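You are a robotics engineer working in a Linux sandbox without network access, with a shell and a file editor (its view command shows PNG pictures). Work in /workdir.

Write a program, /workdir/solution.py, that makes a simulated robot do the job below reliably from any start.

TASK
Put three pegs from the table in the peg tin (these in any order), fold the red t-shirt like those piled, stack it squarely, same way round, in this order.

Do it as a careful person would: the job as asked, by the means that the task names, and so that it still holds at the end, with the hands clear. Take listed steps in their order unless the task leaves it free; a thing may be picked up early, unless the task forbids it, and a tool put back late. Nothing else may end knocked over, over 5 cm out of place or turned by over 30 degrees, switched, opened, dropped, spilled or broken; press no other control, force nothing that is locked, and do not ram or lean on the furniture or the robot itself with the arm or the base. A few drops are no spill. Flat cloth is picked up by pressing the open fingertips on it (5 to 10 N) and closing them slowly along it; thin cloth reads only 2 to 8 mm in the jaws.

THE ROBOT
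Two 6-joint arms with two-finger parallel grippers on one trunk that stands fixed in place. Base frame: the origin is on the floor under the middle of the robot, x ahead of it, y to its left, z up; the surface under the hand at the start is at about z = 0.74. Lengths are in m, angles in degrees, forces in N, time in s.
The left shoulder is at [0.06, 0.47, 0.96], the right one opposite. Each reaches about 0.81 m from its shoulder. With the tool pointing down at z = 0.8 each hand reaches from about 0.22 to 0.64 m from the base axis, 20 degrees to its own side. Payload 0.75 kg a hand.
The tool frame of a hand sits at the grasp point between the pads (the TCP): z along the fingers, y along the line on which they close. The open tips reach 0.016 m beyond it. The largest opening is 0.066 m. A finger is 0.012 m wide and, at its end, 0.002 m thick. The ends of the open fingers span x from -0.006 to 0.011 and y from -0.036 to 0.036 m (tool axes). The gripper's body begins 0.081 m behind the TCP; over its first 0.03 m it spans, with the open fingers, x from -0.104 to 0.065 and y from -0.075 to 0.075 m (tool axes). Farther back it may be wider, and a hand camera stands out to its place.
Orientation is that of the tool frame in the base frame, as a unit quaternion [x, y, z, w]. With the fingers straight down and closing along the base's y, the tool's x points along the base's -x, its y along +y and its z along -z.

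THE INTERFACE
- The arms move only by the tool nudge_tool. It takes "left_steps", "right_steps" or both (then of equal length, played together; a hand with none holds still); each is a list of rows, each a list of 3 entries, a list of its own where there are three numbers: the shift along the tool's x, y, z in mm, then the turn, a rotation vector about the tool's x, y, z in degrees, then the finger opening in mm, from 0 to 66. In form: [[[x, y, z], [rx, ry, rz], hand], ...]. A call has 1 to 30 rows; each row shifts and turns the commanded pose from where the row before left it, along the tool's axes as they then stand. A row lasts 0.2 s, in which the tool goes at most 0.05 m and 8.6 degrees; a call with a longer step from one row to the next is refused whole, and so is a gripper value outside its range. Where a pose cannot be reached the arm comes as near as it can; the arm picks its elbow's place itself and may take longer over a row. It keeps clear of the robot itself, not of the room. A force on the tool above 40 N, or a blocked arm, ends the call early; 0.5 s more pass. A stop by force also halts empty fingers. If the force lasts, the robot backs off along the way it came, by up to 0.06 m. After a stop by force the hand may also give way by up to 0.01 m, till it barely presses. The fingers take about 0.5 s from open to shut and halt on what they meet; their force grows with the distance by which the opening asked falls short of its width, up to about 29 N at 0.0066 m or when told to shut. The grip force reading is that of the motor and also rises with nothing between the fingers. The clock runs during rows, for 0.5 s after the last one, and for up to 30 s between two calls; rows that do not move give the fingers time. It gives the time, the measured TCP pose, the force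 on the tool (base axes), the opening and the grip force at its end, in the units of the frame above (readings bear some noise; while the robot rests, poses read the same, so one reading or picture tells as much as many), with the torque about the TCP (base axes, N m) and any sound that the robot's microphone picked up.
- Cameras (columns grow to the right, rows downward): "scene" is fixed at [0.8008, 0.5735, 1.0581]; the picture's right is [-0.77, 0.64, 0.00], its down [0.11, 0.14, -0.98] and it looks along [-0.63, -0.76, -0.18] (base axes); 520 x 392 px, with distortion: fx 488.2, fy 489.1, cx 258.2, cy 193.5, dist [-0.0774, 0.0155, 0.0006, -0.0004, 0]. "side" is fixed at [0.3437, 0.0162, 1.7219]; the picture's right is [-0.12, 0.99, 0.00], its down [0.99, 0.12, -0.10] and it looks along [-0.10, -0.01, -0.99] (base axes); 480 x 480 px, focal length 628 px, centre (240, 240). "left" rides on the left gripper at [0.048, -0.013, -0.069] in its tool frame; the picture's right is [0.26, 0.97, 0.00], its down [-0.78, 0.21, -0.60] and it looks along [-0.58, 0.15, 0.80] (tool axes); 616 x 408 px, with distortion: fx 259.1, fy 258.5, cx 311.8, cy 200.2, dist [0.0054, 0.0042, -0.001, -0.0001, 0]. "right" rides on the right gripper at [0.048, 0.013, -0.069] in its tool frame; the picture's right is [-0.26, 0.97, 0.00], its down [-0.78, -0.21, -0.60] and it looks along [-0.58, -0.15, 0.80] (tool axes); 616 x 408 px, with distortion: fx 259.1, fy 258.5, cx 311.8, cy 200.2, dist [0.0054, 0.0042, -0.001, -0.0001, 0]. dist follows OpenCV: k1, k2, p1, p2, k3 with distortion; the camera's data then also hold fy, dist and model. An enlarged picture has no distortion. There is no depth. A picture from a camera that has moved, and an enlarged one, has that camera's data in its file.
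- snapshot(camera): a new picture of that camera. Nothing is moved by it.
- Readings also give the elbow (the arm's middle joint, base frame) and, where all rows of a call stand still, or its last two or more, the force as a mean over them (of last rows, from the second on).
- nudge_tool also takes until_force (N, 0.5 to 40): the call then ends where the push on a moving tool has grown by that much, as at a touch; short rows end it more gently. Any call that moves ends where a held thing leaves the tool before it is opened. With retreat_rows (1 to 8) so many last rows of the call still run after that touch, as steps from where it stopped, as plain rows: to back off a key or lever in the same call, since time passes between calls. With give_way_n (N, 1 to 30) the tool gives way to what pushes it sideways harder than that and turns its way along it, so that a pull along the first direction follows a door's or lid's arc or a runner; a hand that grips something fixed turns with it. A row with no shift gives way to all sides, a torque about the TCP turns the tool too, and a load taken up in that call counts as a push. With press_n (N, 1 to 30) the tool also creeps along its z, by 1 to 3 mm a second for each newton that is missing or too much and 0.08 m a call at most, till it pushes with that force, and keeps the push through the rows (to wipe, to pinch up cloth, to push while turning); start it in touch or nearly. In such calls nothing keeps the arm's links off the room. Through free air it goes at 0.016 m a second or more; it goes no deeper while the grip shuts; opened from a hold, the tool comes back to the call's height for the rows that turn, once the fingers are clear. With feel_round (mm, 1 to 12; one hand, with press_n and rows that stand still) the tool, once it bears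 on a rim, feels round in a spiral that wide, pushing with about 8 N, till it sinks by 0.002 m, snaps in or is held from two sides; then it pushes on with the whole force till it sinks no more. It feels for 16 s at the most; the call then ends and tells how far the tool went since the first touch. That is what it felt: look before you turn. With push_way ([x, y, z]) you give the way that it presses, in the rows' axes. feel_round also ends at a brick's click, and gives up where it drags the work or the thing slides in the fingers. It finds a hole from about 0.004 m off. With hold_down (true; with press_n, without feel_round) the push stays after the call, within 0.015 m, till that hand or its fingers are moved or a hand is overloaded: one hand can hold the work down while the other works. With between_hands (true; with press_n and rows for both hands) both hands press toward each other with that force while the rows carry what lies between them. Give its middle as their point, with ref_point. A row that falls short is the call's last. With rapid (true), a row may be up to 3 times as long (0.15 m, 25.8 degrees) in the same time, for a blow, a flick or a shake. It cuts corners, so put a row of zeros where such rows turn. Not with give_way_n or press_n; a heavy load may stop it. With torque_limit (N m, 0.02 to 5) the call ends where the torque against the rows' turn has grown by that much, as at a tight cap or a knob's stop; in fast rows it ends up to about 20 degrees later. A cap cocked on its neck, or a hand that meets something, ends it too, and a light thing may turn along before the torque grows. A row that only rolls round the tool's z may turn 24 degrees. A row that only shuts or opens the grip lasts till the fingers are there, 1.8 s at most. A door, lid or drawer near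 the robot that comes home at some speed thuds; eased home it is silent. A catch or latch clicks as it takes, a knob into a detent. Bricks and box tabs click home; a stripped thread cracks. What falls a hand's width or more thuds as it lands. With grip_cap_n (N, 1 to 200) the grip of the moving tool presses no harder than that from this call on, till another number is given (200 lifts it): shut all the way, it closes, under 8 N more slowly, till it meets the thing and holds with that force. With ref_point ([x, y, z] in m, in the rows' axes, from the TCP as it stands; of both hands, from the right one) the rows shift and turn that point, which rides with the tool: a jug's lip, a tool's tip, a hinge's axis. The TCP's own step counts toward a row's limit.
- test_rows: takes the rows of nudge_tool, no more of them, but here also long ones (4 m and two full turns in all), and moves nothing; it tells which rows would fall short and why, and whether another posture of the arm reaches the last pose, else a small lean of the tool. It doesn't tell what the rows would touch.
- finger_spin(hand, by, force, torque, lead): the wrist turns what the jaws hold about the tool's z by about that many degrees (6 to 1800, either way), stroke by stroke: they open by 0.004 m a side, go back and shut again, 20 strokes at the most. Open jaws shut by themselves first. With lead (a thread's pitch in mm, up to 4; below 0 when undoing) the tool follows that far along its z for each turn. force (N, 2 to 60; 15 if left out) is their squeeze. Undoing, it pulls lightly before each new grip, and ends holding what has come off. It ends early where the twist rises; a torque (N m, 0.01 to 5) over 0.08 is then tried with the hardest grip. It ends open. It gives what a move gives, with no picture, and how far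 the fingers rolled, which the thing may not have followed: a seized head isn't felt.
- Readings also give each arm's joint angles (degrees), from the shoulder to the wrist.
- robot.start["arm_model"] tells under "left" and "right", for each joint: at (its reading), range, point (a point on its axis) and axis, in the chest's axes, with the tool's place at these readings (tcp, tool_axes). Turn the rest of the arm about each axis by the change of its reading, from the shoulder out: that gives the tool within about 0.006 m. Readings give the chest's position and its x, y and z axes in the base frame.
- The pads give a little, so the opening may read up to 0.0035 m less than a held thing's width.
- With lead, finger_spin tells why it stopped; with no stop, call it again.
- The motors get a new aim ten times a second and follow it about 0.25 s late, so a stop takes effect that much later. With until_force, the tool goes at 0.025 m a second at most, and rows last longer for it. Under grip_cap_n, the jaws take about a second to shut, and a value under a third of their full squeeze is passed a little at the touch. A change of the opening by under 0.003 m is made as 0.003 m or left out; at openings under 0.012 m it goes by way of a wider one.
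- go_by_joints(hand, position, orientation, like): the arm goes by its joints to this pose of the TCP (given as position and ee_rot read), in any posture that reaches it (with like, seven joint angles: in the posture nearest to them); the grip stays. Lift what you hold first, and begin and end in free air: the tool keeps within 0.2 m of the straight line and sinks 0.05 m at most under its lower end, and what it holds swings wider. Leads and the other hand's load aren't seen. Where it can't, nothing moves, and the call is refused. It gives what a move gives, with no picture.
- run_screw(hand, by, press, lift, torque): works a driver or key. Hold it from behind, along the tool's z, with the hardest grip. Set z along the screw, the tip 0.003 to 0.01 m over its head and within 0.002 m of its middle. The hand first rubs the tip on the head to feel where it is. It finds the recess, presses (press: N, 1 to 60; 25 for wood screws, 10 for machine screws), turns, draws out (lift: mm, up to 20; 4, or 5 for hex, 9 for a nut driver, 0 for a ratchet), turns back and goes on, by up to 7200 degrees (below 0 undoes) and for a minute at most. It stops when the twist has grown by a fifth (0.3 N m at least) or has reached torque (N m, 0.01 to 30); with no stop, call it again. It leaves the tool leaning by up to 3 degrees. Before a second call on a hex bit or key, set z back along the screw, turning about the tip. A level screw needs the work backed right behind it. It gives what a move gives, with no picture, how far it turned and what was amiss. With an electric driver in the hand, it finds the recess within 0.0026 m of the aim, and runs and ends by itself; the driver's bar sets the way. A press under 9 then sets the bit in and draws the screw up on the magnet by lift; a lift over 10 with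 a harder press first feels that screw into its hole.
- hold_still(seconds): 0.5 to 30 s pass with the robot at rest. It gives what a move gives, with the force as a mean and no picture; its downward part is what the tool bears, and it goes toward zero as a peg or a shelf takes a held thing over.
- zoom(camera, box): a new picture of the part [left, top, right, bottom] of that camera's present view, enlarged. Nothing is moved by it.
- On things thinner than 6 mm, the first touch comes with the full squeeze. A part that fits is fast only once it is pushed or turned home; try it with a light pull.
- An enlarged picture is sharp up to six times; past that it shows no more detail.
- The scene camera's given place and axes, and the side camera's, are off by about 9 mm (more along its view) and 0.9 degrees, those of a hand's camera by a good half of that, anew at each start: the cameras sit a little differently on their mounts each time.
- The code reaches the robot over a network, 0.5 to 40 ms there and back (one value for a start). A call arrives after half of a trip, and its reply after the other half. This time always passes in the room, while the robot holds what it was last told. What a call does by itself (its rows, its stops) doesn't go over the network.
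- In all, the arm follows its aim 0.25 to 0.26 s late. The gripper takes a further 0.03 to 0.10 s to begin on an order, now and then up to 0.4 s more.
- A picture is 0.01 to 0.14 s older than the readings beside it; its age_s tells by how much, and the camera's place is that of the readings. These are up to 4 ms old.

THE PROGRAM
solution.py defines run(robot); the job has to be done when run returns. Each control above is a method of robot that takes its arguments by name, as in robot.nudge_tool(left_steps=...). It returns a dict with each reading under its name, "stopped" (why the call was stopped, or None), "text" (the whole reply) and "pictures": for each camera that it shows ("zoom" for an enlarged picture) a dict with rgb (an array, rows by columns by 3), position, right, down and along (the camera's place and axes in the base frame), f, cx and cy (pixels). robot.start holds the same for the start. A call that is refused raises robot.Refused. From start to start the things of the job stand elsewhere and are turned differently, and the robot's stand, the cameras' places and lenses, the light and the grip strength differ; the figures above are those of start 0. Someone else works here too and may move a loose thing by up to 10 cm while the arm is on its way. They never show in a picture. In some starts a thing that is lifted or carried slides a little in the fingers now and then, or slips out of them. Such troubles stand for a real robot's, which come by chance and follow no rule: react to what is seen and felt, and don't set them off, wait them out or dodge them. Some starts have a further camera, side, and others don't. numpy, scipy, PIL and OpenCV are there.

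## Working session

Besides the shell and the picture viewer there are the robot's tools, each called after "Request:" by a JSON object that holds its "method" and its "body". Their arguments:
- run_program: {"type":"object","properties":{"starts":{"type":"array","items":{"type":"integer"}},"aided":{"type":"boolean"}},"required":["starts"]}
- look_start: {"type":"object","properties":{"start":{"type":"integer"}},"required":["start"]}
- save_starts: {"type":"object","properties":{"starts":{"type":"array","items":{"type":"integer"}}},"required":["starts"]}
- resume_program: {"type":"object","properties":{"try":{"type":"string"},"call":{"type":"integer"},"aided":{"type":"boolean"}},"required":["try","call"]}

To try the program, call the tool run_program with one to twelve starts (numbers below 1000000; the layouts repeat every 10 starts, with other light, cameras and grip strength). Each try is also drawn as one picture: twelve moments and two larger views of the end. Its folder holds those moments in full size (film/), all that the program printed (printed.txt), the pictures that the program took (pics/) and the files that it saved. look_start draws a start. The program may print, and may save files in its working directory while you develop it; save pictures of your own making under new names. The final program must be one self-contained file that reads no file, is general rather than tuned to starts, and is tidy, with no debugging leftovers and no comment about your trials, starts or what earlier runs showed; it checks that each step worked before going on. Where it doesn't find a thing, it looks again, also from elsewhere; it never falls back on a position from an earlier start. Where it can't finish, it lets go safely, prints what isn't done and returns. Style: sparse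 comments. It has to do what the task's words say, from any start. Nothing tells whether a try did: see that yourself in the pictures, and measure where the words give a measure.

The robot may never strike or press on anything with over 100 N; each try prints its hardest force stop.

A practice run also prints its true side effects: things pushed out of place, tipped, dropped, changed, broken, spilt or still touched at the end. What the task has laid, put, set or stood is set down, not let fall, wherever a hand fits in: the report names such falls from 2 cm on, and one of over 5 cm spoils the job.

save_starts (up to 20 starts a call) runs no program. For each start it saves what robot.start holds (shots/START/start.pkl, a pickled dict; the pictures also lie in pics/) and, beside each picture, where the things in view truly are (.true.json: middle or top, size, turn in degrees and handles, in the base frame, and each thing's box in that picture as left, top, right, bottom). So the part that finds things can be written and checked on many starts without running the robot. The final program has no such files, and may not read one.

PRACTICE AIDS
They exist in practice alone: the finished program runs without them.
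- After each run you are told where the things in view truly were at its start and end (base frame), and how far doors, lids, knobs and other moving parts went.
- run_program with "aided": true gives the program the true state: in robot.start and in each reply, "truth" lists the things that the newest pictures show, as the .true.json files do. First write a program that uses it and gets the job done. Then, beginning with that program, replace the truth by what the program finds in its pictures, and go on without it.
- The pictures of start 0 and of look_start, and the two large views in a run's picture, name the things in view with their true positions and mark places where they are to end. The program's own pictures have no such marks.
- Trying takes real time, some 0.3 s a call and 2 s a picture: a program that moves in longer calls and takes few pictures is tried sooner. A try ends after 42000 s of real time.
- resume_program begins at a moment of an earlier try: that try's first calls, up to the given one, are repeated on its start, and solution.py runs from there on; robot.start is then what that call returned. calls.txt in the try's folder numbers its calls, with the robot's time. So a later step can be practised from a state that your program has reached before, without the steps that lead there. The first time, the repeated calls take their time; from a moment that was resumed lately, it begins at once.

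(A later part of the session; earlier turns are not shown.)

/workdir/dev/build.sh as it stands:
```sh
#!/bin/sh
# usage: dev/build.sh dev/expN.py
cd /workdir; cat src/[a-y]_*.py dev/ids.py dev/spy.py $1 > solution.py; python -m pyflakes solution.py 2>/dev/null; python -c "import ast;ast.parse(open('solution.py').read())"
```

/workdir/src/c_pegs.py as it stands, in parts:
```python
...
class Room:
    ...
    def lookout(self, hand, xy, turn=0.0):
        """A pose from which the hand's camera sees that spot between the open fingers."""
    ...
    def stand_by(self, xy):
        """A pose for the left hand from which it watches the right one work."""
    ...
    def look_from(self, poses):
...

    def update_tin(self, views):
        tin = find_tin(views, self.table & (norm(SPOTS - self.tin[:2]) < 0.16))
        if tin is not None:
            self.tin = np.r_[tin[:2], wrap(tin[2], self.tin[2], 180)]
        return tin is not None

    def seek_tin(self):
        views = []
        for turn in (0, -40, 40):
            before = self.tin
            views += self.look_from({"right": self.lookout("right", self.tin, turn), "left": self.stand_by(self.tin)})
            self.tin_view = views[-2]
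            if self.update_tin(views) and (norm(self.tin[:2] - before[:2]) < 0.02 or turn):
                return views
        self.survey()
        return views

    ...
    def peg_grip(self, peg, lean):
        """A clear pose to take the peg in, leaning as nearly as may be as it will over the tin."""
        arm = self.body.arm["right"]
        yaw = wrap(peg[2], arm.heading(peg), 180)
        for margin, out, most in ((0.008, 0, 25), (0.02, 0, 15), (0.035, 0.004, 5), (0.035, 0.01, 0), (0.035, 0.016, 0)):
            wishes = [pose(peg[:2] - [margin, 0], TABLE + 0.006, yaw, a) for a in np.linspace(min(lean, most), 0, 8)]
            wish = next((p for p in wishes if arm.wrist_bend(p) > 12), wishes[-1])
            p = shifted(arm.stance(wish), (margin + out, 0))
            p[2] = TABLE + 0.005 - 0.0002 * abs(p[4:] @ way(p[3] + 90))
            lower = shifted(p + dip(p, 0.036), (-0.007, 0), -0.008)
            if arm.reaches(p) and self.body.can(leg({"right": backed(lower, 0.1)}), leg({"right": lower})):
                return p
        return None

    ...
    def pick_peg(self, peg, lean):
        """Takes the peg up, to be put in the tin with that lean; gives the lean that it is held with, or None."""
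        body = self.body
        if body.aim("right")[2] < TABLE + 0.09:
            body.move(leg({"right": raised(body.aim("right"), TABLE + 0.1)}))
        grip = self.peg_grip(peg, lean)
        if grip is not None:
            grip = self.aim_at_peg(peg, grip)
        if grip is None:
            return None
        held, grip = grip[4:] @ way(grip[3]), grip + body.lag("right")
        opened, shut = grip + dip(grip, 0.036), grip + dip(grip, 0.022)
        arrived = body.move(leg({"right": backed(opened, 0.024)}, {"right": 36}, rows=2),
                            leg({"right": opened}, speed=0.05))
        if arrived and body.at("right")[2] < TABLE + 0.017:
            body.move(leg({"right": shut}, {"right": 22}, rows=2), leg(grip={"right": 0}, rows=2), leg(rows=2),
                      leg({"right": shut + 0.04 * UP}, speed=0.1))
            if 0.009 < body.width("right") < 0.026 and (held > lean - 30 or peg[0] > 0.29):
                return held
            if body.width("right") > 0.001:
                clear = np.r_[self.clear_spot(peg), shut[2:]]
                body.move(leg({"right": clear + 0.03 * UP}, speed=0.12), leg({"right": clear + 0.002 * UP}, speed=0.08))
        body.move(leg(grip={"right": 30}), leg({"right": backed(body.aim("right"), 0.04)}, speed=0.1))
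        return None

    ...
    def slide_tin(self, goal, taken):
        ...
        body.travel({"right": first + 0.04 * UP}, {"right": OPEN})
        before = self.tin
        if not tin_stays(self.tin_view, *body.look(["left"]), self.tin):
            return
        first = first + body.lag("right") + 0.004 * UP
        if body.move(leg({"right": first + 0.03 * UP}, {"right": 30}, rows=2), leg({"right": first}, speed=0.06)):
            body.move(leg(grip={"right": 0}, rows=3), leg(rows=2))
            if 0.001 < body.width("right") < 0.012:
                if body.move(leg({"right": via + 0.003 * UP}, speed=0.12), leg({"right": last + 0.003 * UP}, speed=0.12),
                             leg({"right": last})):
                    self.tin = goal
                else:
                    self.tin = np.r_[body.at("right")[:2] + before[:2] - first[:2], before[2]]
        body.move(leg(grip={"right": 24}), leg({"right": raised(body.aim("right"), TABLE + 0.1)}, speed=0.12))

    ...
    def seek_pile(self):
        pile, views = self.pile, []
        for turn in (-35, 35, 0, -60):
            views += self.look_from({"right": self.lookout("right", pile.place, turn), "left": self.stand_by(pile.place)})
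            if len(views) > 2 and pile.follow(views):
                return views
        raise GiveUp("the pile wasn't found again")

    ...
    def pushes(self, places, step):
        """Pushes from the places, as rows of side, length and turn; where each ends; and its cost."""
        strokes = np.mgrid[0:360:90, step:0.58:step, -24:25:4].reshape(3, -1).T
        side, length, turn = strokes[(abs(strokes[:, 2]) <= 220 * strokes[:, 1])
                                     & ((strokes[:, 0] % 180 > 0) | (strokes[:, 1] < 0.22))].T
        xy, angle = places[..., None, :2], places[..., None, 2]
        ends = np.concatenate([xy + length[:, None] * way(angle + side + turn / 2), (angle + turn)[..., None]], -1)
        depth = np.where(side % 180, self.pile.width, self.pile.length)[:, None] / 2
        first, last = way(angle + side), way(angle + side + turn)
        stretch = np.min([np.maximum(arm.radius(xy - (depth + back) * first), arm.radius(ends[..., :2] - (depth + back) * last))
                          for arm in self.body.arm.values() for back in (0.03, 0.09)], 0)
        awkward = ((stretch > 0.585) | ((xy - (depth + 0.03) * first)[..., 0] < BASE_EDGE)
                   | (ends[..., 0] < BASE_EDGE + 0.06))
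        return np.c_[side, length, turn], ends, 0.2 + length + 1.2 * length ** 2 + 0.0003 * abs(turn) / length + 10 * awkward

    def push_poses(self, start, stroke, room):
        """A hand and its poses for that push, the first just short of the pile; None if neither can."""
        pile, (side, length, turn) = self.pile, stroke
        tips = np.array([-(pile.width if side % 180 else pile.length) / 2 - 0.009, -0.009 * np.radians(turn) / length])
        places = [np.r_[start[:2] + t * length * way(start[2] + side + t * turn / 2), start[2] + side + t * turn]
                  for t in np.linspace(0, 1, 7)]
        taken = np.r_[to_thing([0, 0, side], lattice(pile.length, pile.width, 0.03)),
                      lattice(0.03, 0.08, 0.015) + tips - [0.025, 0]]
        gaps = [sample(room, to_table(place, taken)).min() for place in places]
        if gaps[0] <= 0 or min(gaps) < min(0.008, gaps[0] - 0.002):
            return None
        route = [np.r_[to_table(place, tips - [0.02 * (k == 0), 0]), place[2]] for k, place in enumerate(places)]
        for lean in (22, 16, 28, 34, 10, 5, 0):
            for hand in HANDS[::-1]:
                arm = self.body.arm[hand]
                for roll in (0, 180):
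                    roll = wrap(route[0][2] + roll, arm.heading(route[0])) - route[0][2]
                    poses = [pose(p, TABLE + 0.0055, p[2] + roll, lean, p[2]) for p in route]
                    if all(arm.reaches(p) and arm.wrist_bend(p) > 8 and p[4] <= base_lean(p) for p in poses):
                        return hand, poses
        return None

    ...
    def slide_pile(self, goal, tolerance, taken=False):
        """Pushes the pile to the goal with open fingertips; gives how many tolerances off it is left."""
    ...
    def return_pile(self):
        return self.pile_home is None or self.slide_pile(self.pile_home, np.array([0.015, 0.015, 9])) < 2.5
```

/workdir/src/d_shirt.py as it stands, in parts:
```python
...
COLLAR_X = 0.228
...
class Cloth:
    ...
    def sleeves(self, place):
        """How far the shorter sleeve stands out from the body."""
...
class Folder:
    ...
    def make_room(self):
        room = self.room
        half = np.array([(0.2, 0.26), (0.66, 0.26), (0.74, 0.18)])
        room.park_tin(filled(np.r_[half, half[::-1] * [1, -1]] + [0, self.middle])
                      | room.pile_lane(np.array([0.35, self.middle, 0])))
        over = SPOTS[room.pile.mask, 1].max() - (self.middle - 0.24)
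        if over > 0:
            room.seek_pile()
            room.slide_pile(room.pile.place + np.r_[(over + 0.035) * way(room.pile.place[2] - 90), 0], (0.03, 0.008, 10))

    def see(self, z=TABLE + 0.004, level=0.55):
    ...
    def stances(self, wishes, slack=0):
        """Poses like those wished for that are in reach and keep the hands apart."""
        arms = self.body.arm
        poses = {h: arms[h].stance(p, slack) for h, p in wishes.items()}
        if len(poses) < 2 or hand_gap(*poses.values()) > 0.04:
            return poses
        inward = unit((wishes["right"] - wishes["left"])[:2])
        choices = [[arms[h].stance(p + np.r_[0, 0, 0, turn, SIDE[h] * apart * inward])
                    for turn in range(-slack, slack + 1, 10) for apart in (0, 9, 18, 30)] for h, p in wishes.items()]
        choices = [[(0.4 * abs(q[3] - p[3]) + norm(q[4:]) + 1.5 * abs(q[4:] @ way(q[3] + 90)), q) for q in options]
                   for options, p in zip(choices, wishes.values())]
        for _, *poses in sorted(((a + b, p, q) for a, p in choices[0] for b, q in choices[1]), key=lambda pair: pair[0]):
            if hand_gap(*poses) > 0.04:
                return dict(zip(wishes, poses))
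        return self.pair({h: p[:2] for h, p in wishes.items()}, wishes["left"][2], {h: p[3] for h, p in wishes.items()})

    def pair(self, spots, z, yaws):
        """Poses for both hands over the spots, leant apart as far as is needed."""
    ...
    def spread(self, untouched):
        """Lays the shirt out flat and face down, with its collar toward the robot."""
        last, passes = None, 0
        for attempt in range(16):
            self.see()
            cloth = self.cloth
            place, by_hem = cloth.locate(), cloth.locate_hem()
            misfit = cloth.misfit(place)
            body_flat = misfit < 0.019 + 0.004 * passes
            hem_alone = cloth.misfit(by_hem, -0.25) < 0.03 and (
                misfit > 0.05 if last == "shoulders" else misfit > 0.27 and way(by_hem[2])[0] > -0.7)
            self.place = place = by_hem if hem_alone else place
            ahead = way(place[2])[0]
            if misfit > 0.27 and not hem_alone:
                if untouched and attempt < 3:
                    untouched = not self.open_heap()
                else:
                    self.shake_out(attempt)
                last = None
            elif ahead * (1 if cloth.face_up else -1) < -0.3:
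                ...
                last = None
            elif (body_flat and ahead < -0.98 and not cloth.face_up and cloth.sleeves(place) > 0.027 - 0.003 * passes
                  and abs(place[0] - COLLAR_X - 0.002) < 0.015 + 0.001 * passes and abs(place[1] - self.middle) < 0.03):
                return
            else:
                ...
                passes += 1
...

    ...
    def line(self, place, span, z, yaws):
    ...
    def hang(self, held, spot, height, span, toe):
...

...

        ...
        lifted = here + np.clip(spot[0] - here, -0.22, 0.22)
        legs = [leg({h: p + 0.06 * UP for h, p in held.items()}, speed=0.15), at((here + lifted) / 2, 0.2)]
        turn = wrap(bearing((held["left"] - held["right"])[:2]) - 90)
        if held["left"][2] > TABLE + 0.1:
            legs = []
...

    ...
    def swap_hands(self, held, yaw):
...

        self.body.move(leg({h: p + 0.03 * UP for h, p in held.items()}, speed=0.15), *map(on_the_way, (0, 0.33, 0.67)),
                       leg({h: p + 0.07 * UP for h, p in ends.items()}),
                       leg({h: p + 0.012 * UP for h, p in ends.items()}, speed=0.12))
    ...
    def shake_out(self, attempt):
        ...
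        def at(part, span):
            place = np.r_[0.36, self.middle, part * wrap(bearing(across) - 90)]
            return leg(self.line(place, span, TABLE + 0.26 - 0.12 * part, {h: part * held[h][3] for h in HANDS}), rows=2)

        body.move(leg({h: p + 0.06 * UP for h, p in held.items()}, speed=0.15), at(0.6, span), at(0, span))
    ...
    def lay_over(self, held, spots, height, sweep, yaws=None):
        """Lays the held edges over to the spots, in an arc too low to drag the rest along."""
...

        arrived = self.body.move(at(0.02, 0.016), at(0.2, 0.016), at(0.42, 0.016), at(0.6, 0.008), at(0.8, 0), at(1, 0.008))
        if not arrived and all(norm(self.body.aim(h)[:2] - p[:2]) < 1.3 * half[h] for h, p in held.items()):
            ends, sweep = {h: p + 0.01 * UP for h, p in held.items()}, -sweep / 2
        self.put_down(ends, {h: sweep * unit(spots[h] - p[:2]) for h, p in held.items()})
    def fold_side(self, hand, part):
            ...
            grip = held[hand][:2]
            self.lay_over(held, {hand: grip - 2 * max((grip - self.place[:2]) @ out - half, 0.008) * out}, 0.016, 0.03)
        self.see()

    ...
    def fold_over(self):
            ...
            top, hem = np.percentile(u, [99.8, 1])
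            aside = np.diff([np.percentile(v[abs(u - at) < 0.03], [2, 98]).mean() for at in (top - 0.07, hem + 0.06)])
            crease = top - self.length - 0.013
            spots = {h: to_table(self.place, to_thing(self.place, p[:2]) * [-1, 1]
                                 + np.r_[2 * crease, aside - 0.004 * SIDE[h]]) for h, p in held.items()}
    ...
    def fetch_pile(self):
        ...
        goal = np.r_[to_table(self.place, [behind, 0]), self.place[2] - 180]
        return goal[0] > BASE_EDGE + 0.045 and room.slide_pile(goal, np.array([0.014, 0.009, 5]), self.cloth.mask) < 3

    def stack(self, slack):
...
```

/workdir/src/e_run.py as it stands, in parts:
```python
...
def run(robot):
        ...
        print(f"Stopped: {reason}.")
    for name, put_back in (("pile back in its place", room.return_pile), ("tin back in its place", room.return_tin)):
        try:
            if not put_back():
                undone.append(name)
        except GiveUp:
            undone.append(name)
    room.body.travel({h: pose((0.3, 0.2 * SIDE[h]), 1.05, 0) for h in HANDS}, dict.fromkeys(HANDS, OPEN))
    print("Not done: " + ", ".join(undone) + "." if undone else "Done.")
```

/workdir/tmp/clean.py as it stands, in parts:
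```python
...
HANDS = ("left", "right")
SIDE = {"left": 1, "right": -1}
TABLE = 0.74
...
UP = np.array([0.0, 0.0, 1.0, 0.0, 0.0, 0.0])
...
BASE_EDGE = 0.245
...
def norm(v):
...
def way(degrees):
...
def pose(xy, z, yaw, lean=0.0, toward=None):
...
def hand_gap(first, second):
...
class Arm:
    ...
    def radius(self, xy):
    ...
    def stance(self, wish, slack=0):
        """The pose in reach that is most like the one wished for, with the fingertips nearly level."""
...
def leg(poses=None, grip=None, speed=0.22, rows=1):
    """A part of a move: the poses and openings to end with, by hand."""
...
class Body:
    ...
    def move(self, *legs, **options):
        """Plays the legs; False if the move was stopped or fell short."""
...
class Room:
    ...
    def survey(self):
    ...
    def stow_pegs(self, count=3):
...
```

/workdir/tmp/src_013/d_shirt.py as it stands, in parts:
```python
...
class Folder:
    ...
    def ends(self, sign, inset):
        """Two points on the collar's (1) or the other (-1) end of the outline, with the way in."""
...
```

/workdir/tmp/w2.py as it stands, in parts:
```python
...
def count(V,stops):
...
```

```bash
cd /workdir; python - <<'E'
def sub(f,a,b):
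    f='src/'+f; s=open(f).read(); assert s.count(a)==1,(f,a,s.count(a)); open(f,'w').write(s.replace(a,b))
C,D='c_pegs.py','d_shirt.py'
sub(C,'''    def update_tin(self''','''    def look_at(self, xy, turn):
        return self.look_from({"right": self.lookout("right", xy, turn), "left": self.stand_by(xy)})

    def update_tin(self''')
sub(C,'self.look_from({"right": self.lookout("right", self.tin, turn), "left": self.stand_by(self.tin)})','self.look_at(self.tin, turn)')
sub(C,'self.look_from({"right": self.lookout("right", pile.place, turn), "left": self.stand_by(pile.place)})','self.look_at(pile.place, turn)')
sub(C,'''        for margin, out, most in ((0.008, 0, 25), (0.02, 0, 15), (0.035, 0.004, 5), (0.035, 0.01, 0), (0.035, 0.016, 0)):
            wishes = [pose(peg[:2] - [margin, 0], TABLE + 0.006, yaw, a) for a in np.linspace(min(lean, most), 0, 8)]
''','''        for margin, out, most in ((0.008, 0, 25), (0.02, 0, 15), (0.035, 0.004, 5),
                                  (0.035, 0.01, 0), (0.035, 0.016, 0)):
            leans = np.linspace(min(lean, most), 0, 8)
            wishes = [pose(peg[:2] - [margin, 0], TABLE + 0.006, yaw, ahead) for ahead in leans]
''')
sub(C,'''speed=0.12), leg({"right": clear + 0.002 * UP}, speed=0.08))''','''speed=0.12),
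                          leg({"right": clear + 0.002 * UP}, speed=0.08))''')
sub(C,'''                if body.move(leg({"right": via + 0.003 * UP}, speed=0.12), leg({"right": last + 0.003 * UP}, speed=0.12),
                             leg({"right": last})):''','''                legs = [leg({"right": p + 0.003 * UP}, speed=0.12) for p in (via, last)]
                if body.move(*legs, leg({"right": last})):''')
sub(C,'''        stretch = np.min([np.maximum(arm.radius(xy - (depth + back) * first), arm.radius(ends[..., :2] - (depth + back) * last))
''','''        stretch = np.min([np.maximum(arm.radius(xy - (depth + back) * first),
                                     arm.radius(ends[..., :2] - (depth + back) * last))
''')
sub(C,'''        return np.c_[side, length, turn], ends, 0.2 + length + 1.2 * length ** 2 + 0.0003 * abs(turn) / length + 10 * awkward
''','''        cost = 0.2 + length + 1.2 * length ** 2 + 0.0003 * abs(turn) / length + 10 * awkward
        return np.c_[side, length, turn], ends, cost
''')
sub(C,'''        tips = np.array([-(pile.width if side % 180 else pile.length) / 2 - 0.009, -0.009 * np.radians(turn) / length])
''','''        depth = (pile.width if side % 180 else pile.length) / 2
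        tips = np.array([-depth - 0.009, -0.009 * np.radians(turn) / length])
''')
sub(D,'''            room.slide_pile(room.pile.place + np.r_[(over + 0.035) * way(room.pile.place[2] - 90), 0], (0.03, 0.008, 10))
''','''            aside = (over + 0.035) * way(room.pile.place[2] - 90)
            room.slide_pile(room.pile.place + np.r_[aside, 0], (0.03, 0.008, 10))
''')
sub(D,'''        choices = [[arms[h].stance(p + np.r_[0, 0, 0, turn, SIDE[h] * apart * inward])
                    for turn in range(-slack, slack + 1, 10) for apart in (0, 9, 18, 30)] for h, p in wishes.items()]
        choices = [[(0.4 * abs(q[3] - p[3]) + norm(q[4:]) + 1.5 * abs(q[4:] @ way(q[3] + 90)), q) for q in options]
                   for options, p in zip(choices, wishes.values())]
        for _, *poses in sorted(((a + b, p, q) for a, p in choices[0] for b, q in choices[1]), key=lambda pair: pair[0]):
            if hand_gap(*poses) > 0.04:
                return dict(zip(wishes, poses))
        return self.pair({h: p[:2] for h, p in wishes.items()}, wishes["left"][2], {h: p[3] for h, p in wishes.items()})
''','''        choices = []
        for h, wish in wishes.items():
            options = [arms[h].stance(wish + np.r_[0, 0, 0, turn, SIDE[h] * apart * inward])
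                       for turn in range(-slack, slack + 1, 10) for apart in (0, 9, 18, 30)]
            choices.append([(0.4 * abs(p[3] - wish[3]) + norm(p[4:]) + 1.5 * abs(p[4:] @ way(p[3] + 90)), p)
                            for p in options])
        pairs = [(a + b, p, q) for a, p in choices[0] for b, q in choices[1]]
        for _, *poses in sorted(pairs, key=lambda pair: pair[0]):
            if hand_gap(*poses) > 0.04:
                return dict(zip(wishes, poses))
        return self.pair({h: p[:2] for h, p in wishes.items()}, wishes["left"][2],
                         {h: p[3] for h, p in wishes.items()})
''')
sub(D,'''            body_flat = misfit < 0.019 + 0.004 * passes
''','''            body_flat = misfit < 0.019 + 0.004 * passes
            sleeves_out = cloth.sleeves(place) > 0.027 - 0.003 * passes
            in_place = abs(place[0] - COLLAR_X - 0.002) < 0.015 + 0.001 * passes and abs(place[1] - self.middle) < 0.03
''')
sub(D,'''            elif (body_flat and ahead < -0.98 and not cloth.face_up and cloth.sleeves(place) > 0.027 - 0.003 * passes
                  and abs(place[0] - COLLAR_X - 0.002) < 0.015 + 0.001 * passes and abs(place[1] - self.middle) < 0.03):
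''','''            elif body_flat and sleeves_out and in_place and ahead < -0.98 and not cloth.face_up:
''')
sub(D,'''            in_place = abs(place[0] - COLLAR_X - 0.002) < 0.015 + 0.001 * passes and abs(place[1] - self.middle) < 0.03
''','''            in_place = all(abs(place[:2] - [COLLAR_X + 0.002, self.middle]) < [0.015 + 0.001 * passes, 0.03])
''')
sub(D,'''speed=0.15), *map(on_the_way, (0, 0.33, 0.67)),
''','''speed=0.15),
                       *map(on_the_way, (0, 0.33, 0.67)),
''')
sub(D,'''            return leg(self.line(place, span, TABLE + 0.26 - 0.12 * part, {h: part * held[h][3] for h in HANDS}), rows=2)
''','''            yaws = {h: part * held[h][3] for h in HANDS}
            return leg(self.line(place, span, TABLE + 0.26 - 0.12 * part, yaws), rows=2)
''')
sub(D,'''        arrived = self.body.move(at(0.02, 0.016), at(0.2, 0.016), at(0.42, 0.016), at(0.6, 0.008), at(0.8, 0), at(1, 0.008))
''','''        arrived = self.body.move(at(0.02, 0.016), at(0.2, 0.016), at(0.42, 0.016),
                                 at(0.6, 0.008), at(0.8, 0), at(1, 0.008))
''')
sub(D,'''            self.lay_over(held, {hand: grip - 2 * max((grip - self.place[:2]) @ out - half, 0.008) * out}, 0.016, 0.03)
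''','''            beyond = max((grip - self.place[:2]) @ out - half, 0.008)
            self.lay_over(held, {hand: grip - 2 * beyond * out}, 0.016, 0.03)
''')
sub(D,'''            aside = np.diff([np.percentile(v[abs(u - at) < 0.03], [2, 98]).mean() for at in (top - 0.07, hem + 0.06)])
''','''            aside = np.diff([np.percentile(v[abs(u - at) < 0.03], [2, 98]).mean()
                             for at in (top - 0.07, hem + 0.06)])
''')
sub(D,'''        return goal[0] > BASE_EDGE + 0.045 and room.slide_pile(goal, np.array([0.014, 0.009, 5]), self.cloth.mask) < 3
''','''        return goal[0] > BASE_EDGE + 0.045 and room.slide_pile(goal, (0.014, 0.009, 5), self.cloth.mask) < 3
''')
sub(C,'np.array([0.015, 0.015, 9])','(0.015, 0.015, 9)')
sub('e_run.py','''    for name, put_back in (("pile back in its place", room.return_pile), ("tin back in its place", room.return_tin)):
        try:
            if not put_back():
                undone.append(name)
        except GiveUp:
            undone.append(name)
''','''    for name, put_back in (("pile", room.return_pile), ("tin", room.return_tin)):
        try:
            back = put_back()
        except GiveUp:
            back = False
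        if not back:
            undone.append(f"{name} back in its place")
''')
E
awk 'length>116{print FILENAME":"FNR": "$0}' src/*.py
cat > dev/exp19.py <<'E'
def peek(tag,cams=()): pass
CLOSE=()
E
bash dev/build.sh dev/exp19.py; (python dev/fake.py 40,42,44,46,48 > tmp/f1.txt 2>&1 &  python dev/fake.py 41,43,45,47,49 > tmp/f2.txt 2>&1; wait); cat tmp/f1.txt tmp/f2.txt | cut -c1-200
```

```text
Done.
40 sim 348.7 real 50 cloth [-0.113 -0.093] [0.113 0.093] pegs in 3
Done.
42 sim 365.0 real 55 cloth [-0.113 -0.093] [0.113 0.093] pegs in 3
Done.
44 sim 377.3 real 58 cloth [-0.113 -0.093] [0.113 0.093] pegs in 3
Done.
46 sim 362.8 real 55 cloth [-0.113 -0.093] [0.113 0.093] pegs in 3
Done.
48 sim 343.7 real 54 cloth [-0.113 -0.093] [0.113 0.093] pegs in 3
Done.
41 sim 390.6 real 58 cloth [-0.113 -0.093] [0.113 0.093] pegs in 3
Done.
43 sim 357.6 real 56 cloth [-0.113 -0.093] [0.113 0.093] pegs in 3
Done.
45 sim 345.1 real 55 cloth [-0.113 -0.093] [0.113 0.093] pegs in 3
Done.
47 sim 351.1 real 51 cloth [-0.113 -0.093] [0.113 0.093] pegs in 3
Done.
49 sim 364.0 real 59 cloth [-0.113 -0.093] [0.113 0.093] pegs in 3
```

```bash
cd /workdir; cat > dev/exp20.py <<'E'
def peek(tag,cams=()): pass
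CLOSE=()
def work(room, undone):
    room.survey()
    print('pegs', room.stow_pegs())
    undone.clear()
E
bash dev/build.sh dev/exp20.py; rm -rf tmp/src_020; cp -r src tmp/src_020
```

```text
(no output)
```

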